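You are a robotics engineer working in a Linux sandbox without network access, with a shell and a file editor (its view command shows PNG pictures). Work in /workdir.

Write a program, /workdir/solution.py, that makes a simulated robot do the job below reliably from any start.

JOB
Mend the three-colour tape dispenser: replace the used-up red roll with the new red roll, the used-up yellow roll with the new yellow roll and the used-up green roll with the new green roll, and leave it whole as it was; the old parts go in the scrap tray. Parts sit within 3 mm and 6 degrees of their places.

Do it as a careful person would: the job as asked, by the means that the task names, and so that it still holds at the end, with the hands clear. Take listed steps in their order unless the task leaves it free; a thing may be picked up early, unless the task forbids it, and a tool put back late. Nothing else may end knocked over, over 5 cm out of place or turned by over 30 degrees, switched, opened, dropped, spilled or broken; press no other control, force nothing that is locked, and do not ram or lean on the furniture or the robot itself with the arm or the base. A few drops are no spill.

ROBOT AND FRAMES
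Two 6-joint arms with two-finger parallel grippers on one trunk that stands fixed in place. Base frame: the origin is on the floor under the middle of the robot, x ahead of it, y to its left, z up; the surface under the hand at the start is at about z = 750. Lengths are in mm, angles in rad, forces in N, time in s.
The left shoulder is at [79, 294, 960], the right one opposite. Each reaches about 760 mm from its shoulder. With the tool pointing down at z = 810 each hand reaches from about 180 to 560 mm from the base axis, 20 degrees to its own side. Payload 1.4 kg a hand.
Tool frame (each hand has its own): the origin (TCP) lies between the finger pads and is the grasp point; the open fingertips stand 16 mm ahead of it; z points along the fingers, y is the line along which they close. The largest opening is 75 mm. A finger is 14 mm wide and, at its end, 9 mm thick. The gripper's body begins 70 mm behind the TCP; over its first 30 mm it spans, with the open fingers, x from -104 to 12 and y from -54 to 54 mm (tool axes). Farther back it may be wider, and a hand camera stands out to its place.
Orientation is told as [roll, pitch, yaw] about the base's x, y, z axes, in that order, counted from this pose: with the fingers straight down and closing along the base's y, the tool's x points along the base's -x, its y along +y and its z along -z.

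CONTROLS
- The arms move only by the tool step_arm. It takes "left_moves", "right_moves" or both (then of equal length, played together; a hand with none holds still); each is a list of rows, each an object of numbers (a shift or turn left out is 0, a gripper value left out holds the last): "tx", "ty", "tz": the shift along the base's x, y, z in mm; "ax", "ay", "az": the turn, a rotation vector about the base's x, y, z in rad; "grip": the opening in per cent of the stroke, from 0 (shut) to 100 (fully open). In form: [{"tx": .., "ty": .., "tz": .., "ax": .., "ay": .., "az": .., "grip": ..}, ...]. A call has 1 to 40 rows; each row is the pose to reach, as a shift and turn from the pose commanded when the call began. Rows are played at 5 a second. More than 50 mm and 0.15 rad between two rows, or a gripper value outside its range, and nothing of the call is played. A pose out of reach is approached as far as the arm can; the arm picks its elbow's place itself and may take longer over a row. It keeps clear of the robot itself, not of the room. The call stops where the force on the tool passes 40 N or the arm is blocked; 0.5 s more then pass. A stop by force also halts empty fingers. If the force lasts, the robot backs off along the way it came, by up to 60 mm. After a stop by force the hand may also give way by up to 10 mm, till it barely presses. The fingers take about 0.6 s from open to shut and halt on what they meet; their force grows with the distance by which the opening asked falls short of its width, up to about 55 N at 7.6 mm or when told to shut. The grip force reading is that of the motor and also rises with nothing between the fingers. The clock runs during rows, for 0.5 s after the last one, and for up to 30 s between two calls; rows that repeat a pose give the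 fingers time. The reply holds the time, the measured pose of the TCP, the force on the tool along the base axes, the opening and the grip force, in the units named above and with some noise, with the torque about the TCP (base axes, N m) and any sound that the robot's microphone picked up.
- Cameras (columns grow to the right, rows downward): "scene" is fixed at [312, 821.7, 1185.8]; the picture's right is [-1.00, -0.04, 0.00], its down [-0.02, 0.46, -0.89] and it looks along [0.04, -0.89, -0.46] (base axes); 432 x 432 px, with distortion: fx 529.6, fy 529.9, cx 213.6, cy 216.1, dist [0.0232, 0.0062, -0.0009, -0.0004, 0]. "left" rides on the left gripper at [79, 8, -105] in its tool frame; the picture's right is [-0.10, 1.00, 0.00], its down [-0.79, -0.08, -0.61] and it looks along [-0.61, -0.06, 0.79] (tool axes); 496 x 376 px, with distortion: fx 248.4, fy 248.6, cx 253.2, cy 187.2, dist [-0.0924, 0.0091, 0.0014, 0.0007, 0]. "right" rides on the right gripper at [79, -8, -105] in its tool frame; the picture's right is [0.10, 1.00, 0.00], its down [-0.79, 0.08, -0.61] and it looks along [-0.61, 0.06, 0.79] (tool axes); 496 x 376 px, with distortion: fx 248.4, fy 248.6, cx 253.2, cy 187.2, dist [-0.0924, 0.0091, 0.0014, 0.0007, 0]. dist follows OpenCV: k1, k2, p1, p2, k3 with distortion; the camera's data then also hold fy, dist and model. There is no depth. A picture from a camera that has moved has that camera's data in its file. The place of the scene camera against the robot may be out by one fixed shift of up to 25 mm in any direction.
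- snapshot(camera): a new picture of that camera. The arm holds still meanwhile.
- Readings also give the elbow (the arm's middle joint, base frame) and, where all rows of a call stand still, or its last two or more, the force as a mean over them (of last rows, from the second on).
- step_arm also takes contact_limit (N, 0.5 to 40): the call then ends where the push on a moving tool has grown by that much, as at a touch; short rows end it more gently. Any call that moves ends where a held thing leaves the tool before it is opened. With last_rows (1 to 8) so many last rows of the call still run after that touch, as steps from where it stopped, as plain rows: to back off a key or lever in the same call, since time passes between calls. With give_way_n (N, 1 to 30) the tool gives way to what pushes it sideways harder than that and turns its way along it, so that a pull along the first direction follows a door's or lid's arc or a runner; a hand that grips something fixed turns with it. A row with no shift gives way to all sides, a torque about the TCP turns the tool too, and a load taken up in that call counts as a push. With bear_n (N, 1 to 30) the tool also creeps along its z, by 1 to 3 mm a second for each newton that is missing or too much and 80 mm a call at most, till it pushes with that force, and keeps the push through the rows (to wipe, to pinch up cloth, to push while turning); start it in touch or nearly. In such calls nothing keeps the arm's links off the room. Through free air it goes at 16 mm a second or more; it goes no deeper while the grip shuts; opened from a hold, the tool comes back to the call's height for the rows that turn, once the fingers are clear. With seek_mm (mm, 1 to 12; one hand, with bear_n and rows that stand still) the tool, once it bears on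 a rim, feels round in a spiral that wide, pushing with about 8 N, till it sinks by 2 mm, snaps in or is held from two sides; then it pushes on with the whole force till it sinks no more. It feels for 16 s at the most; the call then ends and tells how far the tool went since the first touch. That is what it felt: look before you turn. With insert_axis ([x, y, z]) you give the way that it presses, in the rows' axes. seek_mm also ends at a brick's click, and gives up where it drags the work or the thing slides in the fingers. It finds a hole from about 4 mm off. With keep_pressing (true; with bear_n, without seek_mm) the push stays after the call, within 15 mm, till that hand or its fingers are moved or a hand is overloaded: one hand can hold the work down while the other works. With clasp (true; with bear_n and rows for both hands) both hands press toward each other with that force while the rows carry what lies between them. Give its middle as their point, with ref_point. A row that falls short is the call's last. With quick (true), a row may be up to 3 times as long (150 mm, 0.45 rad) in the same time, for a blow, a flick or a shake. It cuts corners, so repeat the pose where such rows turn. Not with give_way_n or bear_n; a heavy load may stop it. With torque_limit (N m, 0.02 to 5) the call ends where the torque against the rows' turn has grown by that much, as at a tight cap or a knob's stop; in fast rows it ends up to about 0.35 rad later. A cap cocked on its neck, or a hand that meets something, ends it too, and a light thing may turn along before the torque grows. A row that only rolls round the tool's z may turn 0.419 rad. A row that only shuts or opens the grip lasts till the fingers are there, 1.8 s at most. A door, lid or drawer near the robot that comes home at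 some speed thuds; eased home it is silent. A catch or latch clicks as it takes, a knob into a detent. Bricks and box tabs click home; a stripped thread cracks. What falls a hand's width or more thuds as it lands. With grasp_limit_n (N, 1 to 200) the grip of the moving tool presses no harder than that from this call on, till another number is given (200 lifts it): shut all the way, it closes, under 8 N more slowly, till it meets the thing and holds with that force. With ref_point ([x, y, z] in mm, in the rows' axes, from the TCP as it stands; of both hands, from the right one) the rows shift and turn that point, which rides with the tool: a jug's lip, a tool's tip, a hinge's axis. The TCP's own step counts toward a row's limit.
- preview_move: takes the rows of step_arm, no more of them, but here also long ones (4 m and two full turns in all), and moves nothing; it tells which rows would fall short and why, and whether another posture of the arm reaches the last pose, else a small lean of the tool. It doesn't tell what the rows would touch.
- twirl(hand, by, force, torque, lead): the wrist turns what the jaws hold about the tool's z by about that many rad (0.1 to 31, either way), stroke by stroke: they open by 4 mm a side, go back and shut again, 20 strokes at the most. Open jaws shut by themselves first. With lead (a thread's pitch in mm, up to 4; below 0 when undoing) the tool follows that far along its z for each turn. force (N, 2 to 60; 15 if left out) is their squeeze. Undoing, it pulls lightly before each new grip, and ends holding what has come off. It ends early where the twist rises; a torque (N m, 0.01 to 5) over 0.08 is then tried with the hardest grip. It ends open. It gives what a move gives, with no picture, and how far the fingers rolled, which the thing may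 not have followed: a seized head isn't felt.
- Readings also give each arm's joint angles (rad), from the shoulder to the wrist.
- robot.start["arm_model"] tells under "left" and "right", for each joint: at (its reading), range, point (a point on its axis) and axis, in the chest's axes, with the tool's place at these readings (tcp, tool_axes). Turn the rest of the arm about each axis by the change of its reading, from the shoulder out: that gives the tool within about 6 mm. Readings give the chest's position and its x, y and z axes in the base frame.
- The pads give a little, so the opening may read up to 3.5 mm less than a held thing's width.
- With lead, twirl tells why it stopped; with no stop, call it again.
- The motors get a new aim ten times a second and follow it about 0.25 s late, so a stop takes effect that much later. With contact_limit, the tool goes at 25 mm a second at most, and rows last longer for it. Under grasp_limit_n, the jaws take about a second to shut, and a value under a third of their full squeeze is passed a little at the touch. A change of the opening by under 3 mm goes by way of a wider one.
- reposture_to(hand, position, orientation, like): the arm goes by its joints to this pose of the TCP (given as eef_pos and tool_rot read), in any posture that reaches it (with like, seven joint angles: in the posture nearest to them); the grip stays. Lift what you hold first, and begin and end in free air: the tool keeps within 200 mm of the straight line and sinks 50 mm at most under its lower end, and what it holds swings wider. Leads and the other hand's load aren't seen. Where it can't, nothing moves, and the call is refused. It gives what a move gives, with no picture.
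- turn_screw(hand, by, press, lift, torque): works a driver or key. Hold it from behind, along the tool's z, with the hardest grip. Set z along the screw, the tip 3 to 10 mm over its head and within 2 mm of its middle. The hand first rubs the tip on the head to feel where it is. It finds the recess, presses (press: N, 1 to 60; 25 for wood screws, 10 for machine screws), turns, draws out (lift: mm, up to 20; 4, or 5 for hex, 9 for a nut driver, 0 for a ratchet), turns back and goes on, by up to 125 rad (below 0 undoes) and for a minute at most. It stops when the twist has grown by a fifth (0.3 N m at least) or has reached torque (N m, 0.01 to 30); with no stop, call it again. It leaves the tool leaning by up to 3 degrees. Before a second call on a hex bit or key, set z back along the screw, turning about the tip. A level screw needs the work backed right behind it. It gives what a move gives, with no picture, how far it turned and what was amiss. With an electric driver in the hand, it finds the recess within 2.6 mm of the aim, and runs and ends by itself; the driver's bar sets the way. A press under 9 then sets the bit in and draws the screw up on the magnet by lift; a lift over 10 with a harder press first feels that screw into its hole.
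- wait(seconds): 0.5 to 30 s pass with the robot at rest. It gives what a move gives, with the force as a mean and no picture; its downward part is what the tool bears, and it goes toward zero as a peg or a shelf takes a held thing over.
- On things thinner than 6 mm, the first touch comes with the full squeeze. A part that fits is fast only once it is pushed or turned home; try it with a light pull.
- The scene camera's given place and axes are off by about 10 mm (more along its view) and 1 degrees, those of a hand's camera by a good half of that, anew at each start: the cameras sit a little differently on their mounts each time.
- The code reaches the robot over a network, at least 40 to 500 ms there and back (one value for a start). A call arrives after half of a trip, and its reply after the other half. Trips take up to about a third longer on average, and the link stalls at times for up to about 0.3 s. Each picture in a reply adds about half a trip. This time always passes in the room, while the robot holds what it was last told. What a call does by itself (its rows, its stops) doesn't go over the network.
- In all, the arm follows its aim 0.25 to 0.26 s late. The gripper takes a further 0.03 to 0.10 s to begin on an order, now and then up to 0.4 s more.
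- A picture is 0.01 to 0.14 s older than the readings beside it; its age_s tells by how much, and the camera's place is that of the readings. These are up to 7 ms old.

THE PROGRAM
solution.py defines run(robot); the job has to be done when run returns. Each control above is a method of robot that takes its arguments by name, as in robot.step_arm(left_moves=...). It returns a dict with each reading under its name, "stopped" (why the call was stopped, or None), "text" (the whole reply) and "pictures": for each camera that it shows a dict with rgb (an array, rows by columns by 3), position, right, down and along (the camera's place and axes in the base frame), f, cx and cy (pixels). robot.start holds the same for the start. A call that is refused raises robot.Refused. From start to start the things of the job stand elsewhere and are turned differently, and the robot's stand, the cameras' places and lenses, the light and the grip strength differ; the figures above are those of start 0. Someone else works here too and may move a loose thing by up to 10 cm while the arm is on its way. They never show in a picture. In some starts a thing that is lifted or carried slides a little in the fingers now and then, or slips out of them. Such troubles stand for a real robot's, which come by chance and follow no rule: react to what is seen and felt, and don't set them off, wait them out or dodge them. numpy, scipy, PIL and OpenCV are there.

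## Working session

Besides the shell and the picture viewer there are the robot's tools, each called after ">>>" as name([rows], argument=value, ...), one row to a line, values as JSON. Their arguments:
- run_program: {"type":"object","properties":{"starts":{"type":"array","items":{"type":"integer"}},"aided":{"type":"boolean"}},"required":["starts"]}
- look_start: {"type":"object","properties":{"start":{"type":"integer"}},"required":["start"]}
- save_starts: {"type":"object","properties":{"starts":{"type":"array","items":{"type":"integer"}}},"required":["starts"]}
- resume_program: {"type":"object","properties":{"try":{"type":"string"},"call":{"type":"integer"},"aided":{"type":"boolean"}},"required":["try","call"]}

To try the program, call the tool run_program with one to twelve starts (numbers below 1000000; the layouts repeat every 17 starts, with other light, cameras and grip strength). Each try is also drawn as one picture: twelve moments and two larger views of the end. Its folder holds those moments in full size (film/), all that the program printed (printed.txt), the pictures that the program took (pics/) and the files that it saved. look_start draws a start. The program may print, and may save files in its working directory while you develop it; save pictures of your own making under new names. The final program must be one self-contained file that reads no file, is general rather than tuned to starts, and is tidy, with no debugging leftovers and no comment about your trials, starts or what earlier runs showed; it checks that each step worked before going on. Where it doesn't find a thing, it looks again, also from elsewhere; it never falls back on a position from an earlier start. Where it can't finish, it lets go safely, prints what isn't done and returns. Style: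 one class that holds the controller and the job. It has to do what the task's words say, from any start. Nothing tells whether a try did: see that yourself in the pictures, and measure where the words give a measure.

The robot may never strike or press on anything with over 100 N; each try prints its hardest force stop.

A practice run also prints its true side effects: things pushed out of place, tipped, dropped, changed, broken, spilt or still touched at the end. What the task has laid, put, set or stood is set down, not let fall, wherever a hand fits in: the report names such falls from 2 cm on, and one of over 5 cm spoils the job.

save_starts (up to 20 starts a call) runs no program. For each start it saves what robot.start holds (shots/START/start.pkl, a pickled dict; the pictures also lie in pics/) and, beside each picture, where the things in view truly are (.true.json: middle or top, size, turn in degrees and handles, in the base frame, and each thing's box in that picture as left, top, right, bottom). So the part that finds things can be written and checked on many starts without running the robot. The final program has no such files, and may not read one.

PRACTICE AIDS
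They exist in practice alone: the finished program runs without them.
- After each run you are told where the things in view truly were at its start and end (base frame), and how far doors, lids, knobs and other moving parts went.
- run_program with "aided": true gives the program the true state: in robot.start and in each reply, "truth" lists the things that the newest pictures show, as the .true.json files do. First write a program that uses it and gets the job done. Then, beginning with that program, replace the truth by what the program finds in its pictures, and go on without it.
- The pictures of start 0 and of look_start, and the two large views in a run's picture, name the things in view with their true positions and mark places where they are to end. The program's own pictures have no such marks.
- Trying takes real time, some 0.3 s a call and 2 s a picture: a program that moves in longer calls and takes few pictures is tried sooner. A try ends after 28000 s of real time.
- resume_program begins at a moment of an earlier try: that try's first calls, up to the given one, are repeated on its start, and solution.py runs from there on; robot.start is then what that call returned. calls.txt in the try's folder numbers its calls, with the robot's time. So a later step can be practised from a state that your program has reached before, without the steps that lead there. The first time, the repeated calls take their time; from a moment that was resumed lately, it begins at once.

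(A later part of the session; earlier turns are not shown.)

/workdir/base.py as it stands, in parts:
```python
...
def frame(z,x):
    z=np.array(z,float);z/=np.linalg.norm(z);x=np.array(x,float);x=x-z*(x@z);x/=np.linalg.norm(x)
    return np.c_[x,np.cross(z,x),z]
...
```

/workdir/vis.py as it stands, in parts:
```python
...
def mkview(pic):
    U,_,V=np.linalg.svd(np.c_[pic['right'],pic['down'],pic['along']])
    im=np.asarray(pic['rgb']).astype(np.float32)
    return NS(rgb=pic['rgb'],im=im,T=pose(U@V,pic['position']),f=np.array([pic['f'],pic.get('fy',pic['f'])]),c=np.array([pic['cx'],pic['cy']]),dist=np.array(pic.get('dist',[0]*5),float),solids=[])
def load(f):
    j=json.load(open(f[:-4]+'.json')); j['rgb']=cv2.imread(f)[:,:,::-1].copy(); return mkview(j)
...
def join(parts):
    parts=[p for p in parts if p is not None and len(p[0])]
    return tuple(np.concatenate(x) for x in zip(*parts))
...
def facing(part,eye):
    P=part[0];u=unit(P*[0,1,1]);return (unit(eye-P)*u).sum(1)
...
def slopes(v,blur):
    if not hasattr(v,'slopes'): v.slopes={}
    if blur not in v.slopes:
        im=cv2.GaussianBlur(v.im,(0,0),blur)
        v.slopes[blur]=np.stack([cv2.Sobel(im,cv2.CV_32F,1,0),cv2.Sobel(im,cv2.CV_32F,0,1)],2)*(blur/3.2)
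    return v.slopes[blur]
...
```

```bash
cd /workdir; mkdir -p src; cat > src/a_geometry.py <<'E'
"""Change the three rolls of a three-colour tape dispenser with two arms."""
from types import SimpleNamespace as Record

import cv2
import numpy as np
from scipy.optimize import least_squares
from scipy.spatial import ConvexHull
from scipy.spatial.transform import Rotation

# Lengths are in mm. Poses are 4 x 4 matrices. Rolls, cores and spindles have their axis along
# their own x, which points from the spindle's nose to its collar. The dispenser's frame has its
# origin in the middle spindle, x along the spindles, y toward the cutters and z up.
COLOURS = ("red", "yellow", "green")
BAY = {"red": 54.0, "yellow": 0.0, "green": -54.0}
TABLE = 750.0
AXLE_HEIGHT = 45.0
ROLL, CORE, BORE, HALF = 27.0, 17.0, 13.0, 9.5
DRUM, COLLAR, SPINDLE, PIN = 12.5, 15.0, 18.5, 24.5
TRAY = Record(half=np.array([85.0, 65.0]), floor=4.0, rim=25.0)
STROKE = 75.0
X, Y, Z = np.eye(3)
SIDE = {"left": 1, "right": -1}


# ---------------------------------------------------------------------------------- geometry

def unit(v):
    v = np.asarray(v, float)
    return v / np.maximum(np.linalg.norm(v, axis=-1, keepdims=True), 1e-9)


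def norm(v):
    return float(np.linalg.norm(v))


def turn(vector):
    return cv2.Rodrigues(np.asarray(vector, float))[0]


def turn_of(matrix):
    return Rotation.from_matrix(matrix[:3, :3]).as_rotvec()


def pose(rotation=np.eye(3), at=(0, 0, 0)):
    T = np.eye(4)
    T[:3, :3], T[:3, 3] = rotation, at
    return T


def shift(vector):
    return pose(at=vector)


def spin(axis, degrees):
    return pose(turn(unit(axis) * np.radians(degrees)))


def inverse(T):
    return pose(T[:3, :3].T, -T[:3, :3].T @ T[:3, 3])


def apply(T, points):
    return np.asarray(points, float) @ T[:3, :3].T + T[:3, 3]


def axis_pose(at, axis, up):
    """The pose at a point with its x along the axis and its z as near to `up` as can be."""
    x = unit(axis)
    z = unit(up - x * (x @ up))
    return pose(np.c_[x, np.cross(z, x), z], at)


def blend(A, B, share):
    rotation = turn(turn_of(B @ inverse(A)) * share) @ A[:3, :3]
    return pose(rotation, A[:3, 3] + (B[:3, 3] - A[:3, 3]) * share)


def apart(A, B):
    """The distance and the angle (rad) between two poses."""
    return norm(A[:3, 3] - B[:3, 3]), norm(turn_of(A @ inverse(B)))


def angle(a, b):
    return float(np.degrees(np.arccos(np.clip(unit(a) @ unit(b), -1, 1))))


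def lattice(*spans):
    axes = [np.arange(-int(reach / step), int(reach / step) + 1) * step for reach, step in spans]
    return np.stack(np.meshgrid(*axes, indexing="ij"), -1).reshape(-1, len(axes))


def solid(corners, grow=0.0):
    """A convex body as rows of planes (n, d), with n.p + d < 0 inside."""
    planes = np.unique(ConvexHull(np.asarray(corners, float)).equations.round(5), axis=0)
    return planes - [0, 0, 0, grow]


def box(low, high):
    return np.r_[np.c_[np.eye(3), -np.asarray(high, float)], np.c_[-np.eye(3), low]]


def cylinder(radius, start, end, grow=0.0, sides=20):
    t = np.arange(sides) * 2 * np.pi / sides
    mantle = np.c_[np.zeros(sides), np.cos(t), np.sin(t), np.full(sides, -radius)]
    return np.r_[mantle, [[-1, 0, 0, start], [1, 0, 0, -end]]] - [0, 0, 0, grow]


def moved(T, solids):
    back = inverse(T)
    return [planes @ back for planes in solids]


def clearance(points, solids):
    """About the least distance between the points and the solids; below zero inside."""
    return min([(points @ s[:, :3].T + s[:, 3]).max(1).min() for s in solids], default=999.0)


def hidden(points, solids):
    """Which points cannot be seen from the origin for the solids."""
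    result = np.zeros(len(points), bool)
    for planes in solids:
        slope = points @ planes[:, :3].T
        slope = np.where(np.abs(slope) < 1e-9, 1e-9, slope)
        t = -planes[:, 3] / slope
        result |= np.where(slope < 0, t, 0).max(1) < np.minimum(np.where(slope > 0, t, 1).min(1), 1)
    return result


# -------------------------------------------------------------------------------- kinematics

def make_arm(model, chest):
    used = [i for i, axis in enumerate(model["axis"]) if norm(axis) > 0.5]
    u, _, vt = np.linalg.svd(np.array(model["tool_axes"]).T)
    return Record(used=used, zero=np.array(model["at"])[used], range=np.array(model["range"])[used],
                  points=apply(chest, model["point"])[used],
                  axes=unit(np.array(model["axis"])[used] @ chest[:3, :3].T),
                  tool=chest @ pose(u @ vt, model["tcp"]))


def forward(arm, q):
    """The tool's pose, and a point and the direction of each joint's axis."""
    R, t, points, axes = np.eye(3), np.zeros(3), [], []
    for point, axis, change in zip(arm.points, arm.axes, q - arm.zero):
        points.append(R @ point + t)
        axes.append(R @ axis)
        R = R @ turn(axis * change)
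        t = points[-1] - R @ point
    return pose(R, t) @ arm.tool, np.array(points), np.array(axes)


def solve(arm, T, q=None):
    """Joint angles for a pose, and their margin (rad) to the limits; below zero if out of reach."""
    if q is None:
        heading = T[:3, 3] - arm.points[0]
        q = [np.arctan2(heading[1], heading[0]) * arm.axes[0][2], 0.6, 1.4, 0.8, 1.57, 0.0]
    q = np.array(q, float)
    for _ in range(40):
        now, points, axes = forward(arm, q)
        miss = np.r_[(T[:3, 3] - now[:3, 3]) / 200, turn_of(T @ inverse(now))]
        if norm(miss) < 1e-4:
            return q, min((q - arm.range[:, 0]).min(), (arm.range[:, 1] - q).min(), q[2] - 0.4)
        J = np.r_[np.cross(axes, now[:3, 3] - points).T / 200, axes.T]
        step = J.T @ np.linalg.solve(J @ J.T + min(1e-3, norm(miss) / 100) * np.eye(6), miss)
        q = np.clip(q + step * min(1, 0.4 / np.abs(step).max()), *arm.range.T)
    return q, -0.5 - norm(miss)


def joint_loads(arm, q):
    """A rough guess of the torque (N m) that the arm's weight puts on each joint."""
    T, points, axes = forward(arm, q)
    masses = [(1, points[1:3].mean(0), 1.2), (2, points[2:4].mean(0), 1.0),
              (3, points[3:5].mean(0), 0.45), (5, apply(T, (-40, 0, -120)), 1.0)]
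    return np.array([sum(axes[j] @ np.cross(at - points[j], -Z * 9.81e-3 * mass)
                         for link, at, mass in masses if link >= j) for j in range(6)])


def joint_errors(terms, loads):
    """True less read joint angles: an offset, a sag under load and the play taken up by it."""
    offset, sag, play = np.reshape(terms, (3, 6))
    return offset + sag * loads + play * np.tanh(loads / 0.1)

E
cat > src/b_vision.py <<'E'

# ------------------------------------------------------------------- fitting edges in pictures
# A model maps the eye's place (in the model's frame) to its edges and its solids. Edges are four
# arrays: points, directions, the way to the edge's inner side, and the change of colour that is
# expected on going there (zero for any).

LIGHT, DARK, ANY = np.ones(3) / 3, -np.ones(3) / 3, np.zeros(3)
HUE = {"red": np.array([0.8, -0.6, -0.2]), "yellow": np.array([0.4, 0.3, -0.7]),
       "green": np.array([-0.7, 0.8, -0.1])}


def make_view(picture):
    u, _, vt = np.linalg.svd(np.c_[picture["right"], picture["down"], picture["along"]])
    image = np.asarray(picture["rgb"], np.float32)
    sample = image[:int(0.45 * len(image))].reshape(-1, 3)
    return Record(image=image * (120 / max(np.percentile(sample.mean(1), 70), 40)),
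                  camera=pose(u @ vt, picture["position"]), solids=[], slopes={},
                  focal=np.array([picture["f"], picture.get("fy", picture["f"])]),
                  centre=np.array([picture["cx"], picture["cy"]]),
                  dist=np.array(picture.get("dist", np.zeros(5)), float))


def project(view, points):
    depth = np.maximum(points[..., 2], 1.0)
    x, y = points[..., 0] / depth, points[..., 1] / depth
    k1, k2, p1, p2, k3 = view.dist
    r = np.minimum(x * x + y * y, 3.0)
    k = 1 + r * (k1 + r * (k2 + r * k3))
    bent = [x * k + 2 * p1 * x * y + p2 * (r + 2 * x * x), y * k + p1 * (r + 2 * y * y) + 2 * p2 * x * y]
    return np.stack(bent, -1) * view.focal + view.centre


def on_level(view, pixels, height):
    """Where the rays of the pixels meet a level plane, in the base frame."""
    K = np.array([[view.focal[0], 0, view.centre[0]], [0, view.focal[1], view.centre[1]], [0, 0, 1]])
    flat = cv2.undistortPoints(np.asarray(pixels, float).reshape(-1, 1, 2), K, view.dist)[:, 0]
    rays = np.c_[flat, np.ones(len(flat))] @ view.camera[:3, :3].T
    eye = view.camera[:3, 3]
    return eye + rays * ((height - eye[2]) / np.minimum(rays[:, 2:], -1e-3))


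def in_sight(view, points, solids=(), border=4):
    """The pixels of points given in the camera's frame, and which of them can be seen."""
    pixels = project(view, points)
    size = np.array(view.image.shape[1::-1])
    seen = (points[:, 2] > 20) & (pixels > border).all(1) & (pixels < size - 1 - border).all(1)
    seen[seen] = ~hidden(points[seen], list(solids) + view.solids)
    return pixels, seen


def visible_edges(view, model, T):
    (points, along, inward, change), solids = model(inverse(T)[:3, 3])
    pixels, seen = in_sight(view, apply(T, points), moved(T, solids))
    points, along, inward, change, pixels = (a[seen] for a in (points, along, inward, change, pixels))
    normals = unit(project(view, apply(T, points + 0.1 * along)) - pixels)[:, ::-1] * [-1, 1]
    inside = project(view, apply(T, points + 0.1 * inward)) - pixels
    return points, pixels, normals * np.where((inside * normals).sum(1) < 0, -1, 1)[:, None], change


def edge_strength(step, change):
    return np.where(np.abs(change).sum(-1) > 0, (step * change).sum(-1), np.abs(step).mean(-1))


def search_edges(view, pixels, normals, change, reach):
    """The offsets and strengths of the four best edges along each normal."""
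    offsets = np.arange(-reach - 1.5, reach + 1.51, 0.5)
    profile = 0
    for aside in (-1, 0, 1):
        at = (pixels + aside * normals[:, ::-1] * [-1, 1])[:, None] + normals[:, None] * offsets[:, None]
        profile += cv2.remap(view.image, at.astype(np.float32), None, cv2.INTER_LINEAR,
                             borderMode=cv2.BORDER_REPLICATE) / 3
    step = (profile[:, 4:] + profile[:, 3:-1] - profile[:, 1:-3] - profile[:, :-4]) / 2
    strength = edge_strength(step, change[:, None])
    a, b, c = strength[:, :-2], strength[:, 1:-1], strength[:, 2:]
    peaks = np.where((b > a) & (b >= c) & (b > 3), b, 0)
    places = offsets[3:-3] + np.clip(0.25 * (a - c) / np.minimum(a - 2 * b + c, -1e-6), -0.5, 0.5)
    best = np.argsort(-peaks, 1)[:, :4]
    return np.take_along_axis(places, best, 1), np.take_along_axis(peaks, best, 1)


def track(view, model, start, slack, play, reaches=(5, 3, 2), prior=None):
    """Refine a pose (camera frame) that is known to about `slack` mm and `play` rad."""
    T, prior = start, start if prior is None else prior
    stiffness = np.diag(1 / np.repeat([slack, play], 3) ** 2)
    for reach in reaches:
        points, pixels, normals, change = visible_edges(view, model, T)
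        if len(points) < 12:
            return Record(T=T, score=0.0, count=0)
        offsets, strength = search_edges(view, pixels, normals, change, reach)
        aims, rows = (pixels * normals).sum(1)[:, None] + offsets, np.arange(len(points))
        for k in range(6):
            sigma = max(0.5, 0.5 * reach * 0.75 ** k)
            placed = apply(T, points)
            pixels = project(view, placed)
            misses = aims - (pixels * normals).sum(1)[:, None]
            weights = np.minimum(strength / 25, 1) / (1 + (misses / sigma) ** 2) ** 2
            pick = weights.argmax(1)
            miss, weight = misses[rows, pick], weights[rows, pick] / (2 * sigma) ** 2
            G = np.stack([((project(view, placed + e / 20) - pixels) * normals).sum(1) * 20
                          for e in np.eye(3)], 1)
            J = np.c_[G, np.cross(placed - T[:3, 3], G)]
            H = J.T @ (J * weight[:, None]) + stiffness
            pull = np.r_[prior[:3, 3] - T[:3, 3], turn_of(prior @ inverse(T))]
            step = np.linalg.solve(H, J.T @ (weight * miss) + stiffness @ pull)
            T = pose(turn(step[3:]) @ T[:3, :3], T[:3, 3] + step[:3])
    good = (np.abs(miss) < 1) & (strength[rows, pick] > 5)
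    return Record(T=T, score=good.mean(), count=good.sum(), spread=np.linalg.inv(H),
                  pixels=pixels, good=good)


def sweep(view, model, T, shifts, blur, keep):
    """The shifted poses at which the model's edges lie best on the picture's."""
    points, _, normals, change = visible_edges(view, model, T)
    if len(points) < 12:
        return []
    if blur not in view.slopes:
        soft = cv2.GaussianBlur(view.image, (0, 0), blur) * blur / 3.2
        view.slopes[blur] = np.stack([cv2.Sobel(soft, -1, 1, 0), cv2.Sobel(soft, -1, 0, 1)], 2)
    few = np.unique(np.linspace(0, len(points) - 1, 100).astype(int))
    pixels = np.rint(project(view, apply(T, points[few]) + shifts[:, None])).astype(int)
    pixels = np.clip(pixels, 0, np.array(view.image.shape[1::-1]) - 1)
    step = (view.slopes[blur][pixels[..., 1], pixels[..., 0]] * normals[few][:, :, None]).sum(2)
    scores = np.clip(edge_strength(step, change[few]) / 20, -0.3, 1).mean(1)
    found = []
    for _ in range(keep):
        best = scores.argmax()
        found.append(shift(shifts[best]) @ T)
        scores[np.abs(pixels - pixels[best]).max((1, 2)) < 3 * blur] = -1
    return found


def fit(view, model, guess, slack, play, keep=3):
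    """Find a model within `slack` mm of a guessed pose in the camera's frame."""
    size = max(norm(guess[:3, 3]), 50) / view.focal[0]
    step = max(1.5 * size, slack / 12)
    ray = axis_pose((0, 0, 0), guess[:3, 3], Y)
    shifts = apply(ray, lattice((slack, max(4 * step, slack / 3)), (slack, step), (slack, step)))
    starts = [guess] + sweep(view, model, guess, shifts, 1.5 if step < 2 * size else 2.5, keep)
    fits = [track(view, model, T, slack, play, prior=guess) for T in starts]
    return max(fits, key=lambda f: f.count * f.score)

E
cat > src/c_models.py <<'E'

# ------------------------------------------------------------------------ shapes of the things

def lines(items, step, trim=1.0):
    """Edges along straight lines, each given as start, end, inner side and change of colour."""
    rows = []
    for start, end, inward, change in items:
        start, span = np.array(start, float), np.subtract(end, start)
        count = max(1, round((norm(span) - 2 * trim) / step) + 1)
        for t in np.linspace(trim, norm(span) - trim, count + 2)[1:-1]:
            rows.append([start + unit(span) * t, unit(span), inward, change])
    return tuple(np.array(rows, float).reshape(-1, 4, 3).transpose(1, 0, 2))


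def arc(eye, radius, place, inward, change, facing=(-1.0, 1.0)):
    """Edges on a circle round x where the mantle faces the eye so much; inward is (x, radial)."""
    t = np.linspace(0, 2 * np.pi, int(2.4 * radius), endpoint=False)
    out = np.c_[np.zeros(len(t)), np.cos(t), np.sin(t)]
    toward = (unit(eye - out * radius - X * place) * out).sum(1)
    out = out[(toward > facing[0]) & (toward < facing[1])]
    return (out * radius + X * place, np.cross(X, out), out * inward[1] + X * inward[0],
            np.tile(change, (len(out), 1)))


def flanks(eye, radius, start, end, change):
    """The two straight edges in a cylinder's outline."""
    distance, items = np.hypot(eye[1], eye[2]), []
    for side in (-1, 1) if distance > radius + 1 else ():
        t = np.arctan2(eye[2], eye[1]) + side * np.arccos(radius / distance)
        out = np.array([0, np.cos(t), np.sin(t)])
        items.append((out * radius + X * start, out * radius + X * end, -out, change))
    return lines(items, 2.0, 0.0)


def rims(eye, radius, start, end, change):
    """The round edges in a cylinder's outline."""
    return [arc(eye, radius, place, (0, -1), change, (-1, -0.05)) if side * (eye[0] - place) > 0
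            else arc(eye, radius, place, (-side, 0), change, (0.1, 1))
            for side, place in ((-1, start), (1, end))]


def joined(parts):
    return tuple(np.concatenate(arrays) for arrays in zip(*parts))


def spindle_solids(grow):
    return [cylinder(DRUM, -SPINDLE, HALF, grow), cylinder(COLLAR, HALF, SPINDLE, grow),
            cylinder(2.5, -PIN, PIN, grow, 8)]


def ring_model(colour, radius, spindle=None):
    """A new roll or a used-up core; `spindle` tells how far a spindle in it stands out of home."""
    hue = HUE[colour]
    solids = [cylinder(radius, -HALF, HALF, -0.4)]
    if spindle is not None:
        solids += moved(shift(X * spindle), spindle_solids(0.7))

    def model(eye):
        face = np.sign(eye[0]) * HALF
        if radius == ROLL:
            parts = rims(eye, ROLL, -HALF, HALF, hue) + [flanks(eye, ROLL, -HALF, HALF, hue)]
            parts.append(arc(eye, CORE, face, (0, 1), hue * 0.5 + DARK * 0.7))
        else:
            parts = rims(eye, CORE, -HALF, HALF, LIGHT) + [flanks(eye, CORE, -HALF, HALF, LIGHT)]
            parts += [arc(eye, CORE, side * 3.2, (-side, 0), hue + DARK * 0.36, (0.25, 1)) for side in (-1, 1)]
        if spindle is None:
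            parts.append(arc(eye, BORE, face, (0, 1), LIGHT))
        return joined(parts), solids
    return model


def spindle_model(eye):
    parts = [flanks(eye, DRUM, 3 - SPINDLE, HALF, DARK), flanks(eye, COLLAR, HALF, SPINDLE, DARK),
             rims(eye, DRUM, 3 - SPINDLE, HALF, DARK)[0], rims(eye, COLLAR, HALF, SPINDLE, DARK)[1]]
    return joined(parts), [cylinder(DRUM, 3 - SPINDLE, HALF, -0.4), cylinder(COLLAR, HALF, SPINDLE, -0.4)]


def dispenser_shape():
    half, base, slot = 7.35, -30.7, 3.7
    outer = 81 + half
    wall = [(-46.5, -8.8), (-25, 12), (-7.9, 12), (7.9, 12), (24, 12), (50, -0.3)]
    brow, foot = np.array([0, 84.8, -0.3]), np.array([0, 97.3, base])
    items, solids = [], []
    for x in (-81, -27, 27, 81):
        for side in (-1, 1):
            face = x + side * half
            items += [((face, *wall[k]), (face, *wall[k + 1]), -side * X, LIGHT if abs(face) < 85 else ANY)
                      for k in (0, 1, 3, 4)]
            items.append(((x - half, side * 7.9, 12), (x + half, side * 7.9, 12), side * Y, LIGHT))
        for outline in ([(-46.5, base), *wall[:3], (-slot, 5.4), (-slot, base)],
                        [(slot, base), (slot, 5.4), *wall[3:], (50, base)],
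                        [(-slot, base), (slot, base), (slot, -2.5), (-slot, -2.5)]):
            solids.append(solid([(x + side * half, *p) for p in outline for side in (-1, 1)], -0.4))
    front = [(50, base), wall[-1], brow[1:], foot[1:]]
    solids.append(solid([(side * outer, *p) for p in front for side in (-1, 1)], -0.4))
    for colour, x in BAY.items():
        items.append(((x - 27 + half, *wall[-1]), (x + 27 - half, *wall[-1]), Y, LIGHT))
        left, right, hue = X * (x - 13.9), X * (x + 13.9), HUE[colour]
        for a, b in ((np.array([0, 54, -0.3]), np.array([0, 72, -0.3])),
                     (brow + (foot - brow) * 0.22 + Y * 0.3, brow + (foot - brow) * 0.77 + Y * 0.3)):
            items += [(a + left, a + right, b - a, hue), (b + left, b + right, a - b, hue),
                      (a + left, b + left, X, hue), (a + right, b + right, -X, hue)]
    for side in (-1, 1):
        items.append(((side * outer, -46.5, base), foot + side * outer * X, Z, LIGHT))
        items.append(((side * outer, *wall[-1]), brow + side * outer * X, -side * X, ANY))
    items.append((foot - outer * X, foot + outer * X, Z, LIGHT))
    return lines(items, 4.0, 0.0), solids + [box((-89.5, -54, -AXLE_HEIGHT), (89.5, 100, base - 1))]


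DISPENSER_EDGES, DISPENSER_SOLIDS = dispenser_shape()
FINGER = [(6.5, 15, 2.7), (-6.4, 15, 2.7), (6.5, -12, 7.5), (-25.5, -12, 7.5), (6.5, -48, 22.4),
          (-38, -30, 10), (6.5, -62, 24), (-62, -48, 14), (-100, -62, 14)]


def finger_model(width):
    """The outline of both fingers as their own camera sees it; FINGER holds x, z and thickness."""
    items = []
    for side in (-1, 1):
        def at(x, z, thick):
            return np.array([x, side * (width / 2 + thick), z])
        tip, heel = at(6.5, 15, 0), at(-6.4, 15, 0)
        items += [(tip, at(*FINGER[0]), -Z, DARK), (at(*FINGER[0]), at(*FINGER[2]), -side * Y, DARK),
                  (at(*FINGER[2]), at(6.5, -43, 20.3), -side * Y, DARK), (tip, heel, side * Y, DARK),
                  (heel, at(-32, -21, 0), side * Y, DARK)]
    edges = joined([lines(items, 2.0, 0.5), lines(items[::5], 0.4, 0.6)])
    return lambda eye: (edges, [])


def hand_solids(width, grow):
    solids = [box((-104, -58, -100), (12, 58, -60))]
    for side in (-1, 1):
        for part in (FINGER[:4], FINGER[2:6], FINGER[4:]):
            corners = [(x, side * (width / 2 + k * thick), z) for x, z, thick in part for k in (0, 1)]
            solids.append(solid(corners, grow))
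    return solids


def nominal_camera(hand):
    right, along = unit([-0.0975 * SIDE[hand], 0.9952, 0]), np.array([-0.6091, -0.0596 * SIDE[hand], 0.7908])
    along = unit(along - right * (along @ right))
    return pose(np.c_[right, np.cross(along, right), along], (79.2, 7.7 * SIDE[hand], -104.3))

E
cat > src/d_find.py <<'E'

# ------------------------------------------------------------------- finding things by colour

def colour_blobs(view, colour):
    """The middles and areas of the patches of one of the tapes' colours."""
    image = cv2.GaussianBlur(view.image, (0, 0), 0.8)
    level = image.mean(2)
    plain = (image.max(2) - image.min(2) < 0.3 * level) & (level > 60)
    if plain.any():
        image = image / unit(np.median(image[plain], 0))
    hue, saturation, value = cv2.split(cv2.cvtColor(image / 441, cv2.COLOR_RGB2HSV).astype(np.float32))
    middle, spread, least = {"red": (0, 16, 0.5), "yellow": (46, 12, 0.55), "green": (135, 28, 0.38)}[colour]
    mask = (np.abs((hue - middle + 180) % 360 - 180) < spread) & (saturation > least) & (value > 0.1)
    _, _, stats, middles = cv2.connectedComponentsWithStats(mask.astype(np.uint8))
    return [(middle, stat[4]) for middle, stat in zip(middles[1:], stats[1:]) if stat[4] >= 10]


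def on_desk(point):
    return 120 < point[0] < 760 and abs(point[1]) < 620


def dispenser_guesses(view):
    """Poses of the dispenser that rows of red, yellow and green patches suggest."""
    guesses = []
    for ahead, height in ((63, 0), (91, -15), (0, 10)):
        spots = {}
        for colour in COLOURS:
            pixels = [middle for middle, _ in colour_blobs(view, colour)]
            places = on_level(view, pixels, TABLE + AXLE_HEIGHT + height) if pixels else []
            spots[colour] = [p for p in places if on_desk(p)]
        for red in spots["red"]:
            for green in spots["green"]:
                middle = (red + green) / 2
                if abs(norm(red - green) - 108) < 22 and any(norm(p - middle) < 12 for p in spots["yellow"]):
                    guesses.append(axis_pose(middle, red - green, Z) @ shift((0, -ahead, -height)))
    return guesses


def roll_guesses(view, colour):
    """Places of patches that are about as large as a new roll."""
    guesses = []
    for middle, area in colour_blobs(view, colour):
        place = on_level(view, middle, TABLE + 13)[0]
        size = area * (norm(place - view.camera[:3, 3]) / view.focal[0]) ** 2
        if on_desk(place) and 400 < size < 5000:
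            guesses.append(place - Z * 3)
    return guesses


def top_view(view, cells, height, image):
    """An image of the view sampled at the cells of a level plane, and which cells it shows."""
    points = np.c_[cells.reshape(-1, 2), np.full(cells[..., 0].size, height)]
    pixels, seen = in_sight(view, apply(inverse(view.camera), points))
    pixels = pixels.reshape(cells.shape).astype(np.float32)
    return cv2.remap(image, pixels, None, cv2.INTER_LINEAR), seen.reshape(cells.shape[:2])


def tray_edges():
    items = []
    for k in (0, 1):
        for side in (-1, 1):
            out, along = side * np.eye(3)[k], np.eye(3)[1 - k] * (TRAY.half[1 - k] - 14)
            for height in (2, TRAY.rim - 1):
                middle = out * TRAY.half[k] + Z * height
                items.append((middle - along, middle + along, -out, DARK))
    return lines(items, 5.0)


def tray_model(eye, edges=tray_edges()):
    points, _, inward, _ = edges
    near_side = ((points - eye) * inward).sum(1) > 0
    outline = near_side == (points[:, 2] < TRAY.rim / 2)
    return tuple(a[outline] for a in edges), []


CELL = 4.0
CELLS = np.stack(np.meshgrid(np.arange(100, 780, CELL), np.arange(-640, 640, CELL), indexing="ij"), -1)


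def tray_guesses(view):
    """Poses at which a dark patch of the scrap tray's size lies in lighter surroundings."""
    grey, seen = top_view(view, CELLS, TABLE + TRAY.rim / 2, view.image.mean(2))
    if seen.sum() < 1500:
        return []
    dark = np.where(seen, np.where(grey < 0.55 * np.percentile(grey[seen], 70), 1, -1), 0).astype(np.float32)
    offsets, found = lattice((140, CELL), (140, CELL)), []
    for degrees in range(0, 180, 10):
        local = offsets @ spin(Z, degrees)[:2, :2]
        beyond = (np.abs(local) - TRAY.half).max(1).reshape(71, 71)
        inner, outer = beyond < -6, (beyond > 14) & (beyond < 34)
        inside = cv2.filter2D(dark, -1, inner / np.float32(inner.sum()), borderType=cv2.BORDER_CONSTANT)
        around = cv2.filter2D(dark, -1, outer / np.float32(outer.sum()), borderType=cv2.BORDER_CONSTANT)
        match = np.minimum(inside, -1.5 * around) + 0.3 * (inside - around)
        cell = np.unravel_index(match.argmax(), match.shape)
        found.append((match[cell], shift((*CELLS[cell], TABLE)) @ spin(Z, degrees)))
    return [T for match, T in sorted(found, key=lambda f: -f[0])[:3] if match > 0.6]

E
cat > t_find.py <<'E'
import pickle,time,glob,json
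exec(''.join(open(f).read() for f in sorted(glob.glob('src/[a-d]*.py'))))
np.set_printoptions(precision=1,suppress=True)
def truth(s):
    T={}
    for f in glob.glob(f'shots/{s}/pics/*.true.json'):
        for t in json.load(open(f))['things']: T[t['name']]=t
    return T
dm=lambda eye:(DISPENSER_EDGES,DISPENSER_SOLIDS+[cylinder(17,x-18,x+18) for x in BAY.values()])
for s in range(17):
    st=pickle.load(open(f'shots/{s}/start.pkl','rb'));T=truth(s);t0=time.time()
    for c in('scene','left','right'):
        v=make_view(st['pictures'][c]);o=f'{s} {c:5}'
        if c!='scene':
            f=fit(v,finger_model(st[c+'_gripper_width']),inverse(nominal_camera(c)),14,.008);o+=f' F{f.score:.2f}'
            v.solids=moved(f.T,hand_solids(75,3))
        W=inverse(v.camera)
        fs=[fit(v,dm,W@g,15,.08,1) for g in dispenser_guesses(v)]
        if fs:
            f=max(fs,key=lambda f:f.count*f.score);o+=f" D{len(fs)} {f.score:.2f}/{f.count} e{norm((v.camera@f.T)[:3,3]-T['used-up yellow roll']['centre']):.0f}"
        fs=[fit(v,tray_model,W@g,20,.08,1) for g in tray_guesses(v)]
        if fs:
            f=max(fs,key=lambda f:f.count*f.score);o+=f" | T {f.score:.2f}/{f.count} e{norm((v.camera@f.T)[:2,3]-T['scrap tray']['centre'][:2]):.0f}"
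        for col in COLOURS:
            o+=' | '+col[0]
            for g in roll_guesses(v,col):
                f=fit(v,ring_model(col,ROLL),W@axis_pose(g,Z,X),25,.06,2);e=norm((v.camera@f.T)[:3,3]-T[col+' roll']['centre'])
                if f.score>.4 or e<50:o+=f" {f.score:.2f}/{f.count} e{e:.0f}"
        print(o)
print(time.time()-t0)
E
python3 t_find.py
```

```text
Traceback (most recent call last):
  File "/workdir/t_find.py", line 18, in <module>
    fs=[fit(v,dm,W@g,15,.08,1) for g in dispenser_guesses(v)]
                                        ~~~~~~~~~~~~~~~~~^^^
  File "<string>", line 492, in dispenser_guesses
  File "<string>", line 475, in colour_blobs
cv2.error: OpenCV(4.12.0) /io/opencv/modules/imgproc/src/color.simd_helpers.hpp:94: error: (-2:Unspecified error) in function 'cv::impl::{anonymous}::CvtHelper<VScn, VDcn, VDepth, sizePolicy>::CvtHelper(cv::InputArray, cv::OutputArray, int) [with VScn = cv::impl::{anonymous}::Set<3, 4>; VDcn = cv::impl::{anonymous}::Set<3>; VDepth = cv::impl::{anonymous}::Set<0, 5>; cv::impl::{anonymous}::SizePolicy sizePolicy = cv::impl::<unnamed>::NONE; cv::InputArray = const cv::_InputArray&; cv::OutputArray = const cv::_OutputArray&]'
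> Unsupported depth of input image:
>     'VDepth::contains(depth)'
> where
>     'depth' is 6 (CV_64F)
```

```bash
cd /workdir; ls; ls src runs; cat src/a_geometry.py
```

```text
__pycache__
base.py
fit0.py
fit1.pkl
fit1.py
fit2.pkl
fit2.py
fit3.py
fit4.pkl
fit4.py
fit5.pkl
fit5.py
lg.py
mont.py
pics
reach.py
runs
shots
show_truth.py
solution.py
src
start0
t_find.py
v
vis.py
zoom.py
runs:
002_start0
003_start8
004_start8
005_start4
005_start8

src:
a_geometry.py
b_vision.py
c_models.py
d_find.py
"""Change the three rolls of a three-colour tape dispenser with two arms."""
from types import SimpleNamespace as Record

import cv2
import numpy as np
from scipy.optimize import least_squares
from scipy.spatial import ConvexHull
from scipy.spatial.transform import Rotation

# Lengths are in mm. Poses are 4 x 4 matrices. Rolls, cores and spindles have their axis along
# their own x, which points from the spindle's nose to its collar. The dispenser's frame has its
# origin in the middle spindle, x along the spindles, y toward the cutters and z up.
COLOURS = ("red", "yellow", "green")
BAY = {"red": 54.0, "yellow": 0.0, "green": -54.0}
TABLE = 750.0
AXLE_HEIGHT = 45.0
ROLL, CORE, BORE, HALF = 27.0, 17.0, 13.0, 9.5
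DRUM, COLLAR, SPINDLE, PIN = 12.5, 15.0, 18.5, 24.5
TRAY = Record(half=np.array([85.0, 65.0]), floor=4.0, rim=25.0)
STROKE = 75.0
X, Y, Z = np.eye(3)
SIDE = {"left": 1, "right": -1}


# ---------------------------------------------------------------------------------- geometry

def unit(v):
    v = np.asarray(v, float)
    return v / np.maximum(np.linalg.norm(v, axis=-1, keepdims=True), 1e-9)


def norm(v):
    return float(np.linalg.norm(v))


def turn(vector):
    return cv2.Rodrigues(np.asarray(vector, float))[0]


def turn_of(matrix):
    return Rotation.from_matrix(matrix[:3, :3]).as_rotvec()


def pose(rotation=np.eye(3), at=(0, 0, 0)):
    T = np.eye(4)
    T[:3, :3], T[:3, 3] = rotation, at
    return T


def shift(vector):
    return pose(at=vector)


def spin(axis, degrees):
    return pose(turn(unit(axis) * np.radians(degrees)))


def inverse(T):
    return pose(T[:3, :3].T, -T[:3, :3].T @ T[:3, 3])


def apply(T, points):
    return np.asarray(points, float) @ T[:3, :3].T + T[:3, 3]


def axis_pose(at, axis, up):
    """The pose at a point with its x along the axis and its z as near to `up` as can be."""
    x = unit(axis)
    z = unit(up - x * (x @ up))
    return pose(np.c_[x, np.cross(z, x), z], at)


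def blend(A, B, share):
    rotation = turn(turn_of(B @ inverse(A)) * share) @ A[:3, :3]
    return pose(rotation, A[:3, 3] + (B[:3, 3] - A[:3, 3]) * share)


def apart(A, B):
    """The distance and the angle (rad) between two poses."""
    return norm(A[:3, 3] - B[:3, 3]), norm(turn_of(A @ inverse(B)))


def angle(a, b):
    return float(np.degrees(np.arccos(np.clip(unit(a) @ unit(b), -1, 1))))


def lattice(*spans):
    axes = [np.arange(-int(reach / step), int(reach / step) + 1) * step for reach, step in spans]
    return np.stack(np.meshgrid(*axes, indexing="ij"), -1).reshape(-1, len(axes))


def solid(corners, grow=0.0):
    """A convex body as rows of planes (n, d), with n.p + d < 0 inside."""
    planes = np.unique(ConvexHull(np.asarray(corners, float)).equations.round(5), axis=0)
    return planes - [0, 0, 0, grow]


def box(low, high):
    return np.r_[np.c_[np.eye(3), -np.asarray(high, float)], np.c_[-np.eye(3), low]]


def cylinder(radius, start, end, grow=0.0, sides=20):
    t = np.arange(sides) * 2 * np.pi / sides
    mantle = np.c_[np.zeros(sides), np.cos(t), np.sin(t), np.full(sides, -radius)]
    return np.r_[mantle, [[-1, 0, 0, start], [1, 0, 0, -end]]] - [0, 0, 0, grow]


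def moved(T, solids):
    back = inverse(T)
    return [planes @ back for planes in solids]


def clearance(points, solids):
    """About the least distance between the points and the solids; below zero inside."""
    return min([(points @ s[:, :3].T + s[:, 3]).max(1).min() for s in solids], default=999.0)


def hidden(points, solids):
    """Which points cannot be seen from the origin for the solids."""
    result = np.zeros(len(points), bool)
    for planes in solids:
        slope = points @ planes[:, :3].T
        slope = np.where(np.abs(slope) < 1e-9, 1e-9, slope)
        t = -planes[:, 3] / slope
        result |= np.where(slope < 0, t, 0).max(1) < np.minimum(np.where(slope > 0, t, 1).min(1), 1)
    return result


# -------------------------------------------------------------------------------- kinematics

def make_arm(model, chest):
    used = [i for i, axis in enumerate(model["axis"]) if norm(axis) > 0.5]
    u, _, vt = np.linalg.svd(np.array(model["tool_axes"]).T)
    return Record(used=used, zero=np.array(model["at"])[used], range=np.array(model["range"])[used],
                  points=apply(chest, model["point"])[used],
                  axes=unit(np.array(model["axis"])[used] @ chest[:3, :3].T),
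                  tool=chest @ pose(u @ vt, model["tcp"]))


def forward(arm, q):
    """The tool's pose, and a point and the direction of each joint's axis."""
    R, t, points, axes = np.eye(3), np.zeros(3), [], []
    for point, axis, change in zip(arm.points, arm.axes, q - arm.zero):
        points.append(R @ point + t)
        axes.append(R @ axis)
        R = R @ turn(axis * change)
        t = points[-1] - R @ point
    return pose(R, t) @ arm.tool, np.array(points), np.array(axes)


def solve(arm, T, q=None):
    """Joint angles for a pose, and their margin (rad) to the limits; below zero if out of reach."""
    if q is None:
        heading = T[:3, 3] - arm.points[0]
        q = [np.arctan2(heading[1], heading[0]) * arm.axes[0][2], 0.6, 1.4, 0.8, 1.57, 0.0]
    q = np.array(q, float)
    for _ in range(40):
        now, points, axes = forward(arm, q)
        miss = np.r_[(T[:3, 3] - now[:3, 3]) / 200, turn_of(T @ inverse(now))]
        if norm(miss) < 1e-4:
            return q, min((q - arm.range[:, 0]).min(), (arm.range[:, 1] - q).min(), q[2] - 0.4)
        J = np.r_[np.cross(axes, now[:3, 3] - points).T / 200, axes.T]
        step = J.T @ np.linalg.solve(J @ J.T + min(1e-3, norm(miss) / 100) * np.eye(6), miss)
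        q = np.clip(q + step * min(1, 0.4 / np.abs(step).max()), *arm.range.T)
    return q, -0.5 - norm(miss)


def joint_loads(arm, q):
    """A rough guess of the torque (N m) that the arm's weight puts on each joint."""
    T, points, axes = forward(arm, q)
    masses = [(1, points[1:3].mean(0), 1.2), (2, points[2:4].mean(0), 1.0),
              (3, points[3:5].mean(0), 0.45), (5, apply(T, (-40, 0, -120)), 1.0)]
    return np.array([sum(axes[j] @ np.cross(at - points[j], -Z * 9.81e-3 * mass)
                         for link, at, mass in masses if link >= j) for j in range(6)])


def joint_errors(terms, loads):
    """True less read joint angles: an offset, a sag under load and the play taken up by it."""
    offset, sag, play = np.reshape(terms, (3, 6))
    return offset + sag * loads + play * np.tanh(loads / 0.1)
```

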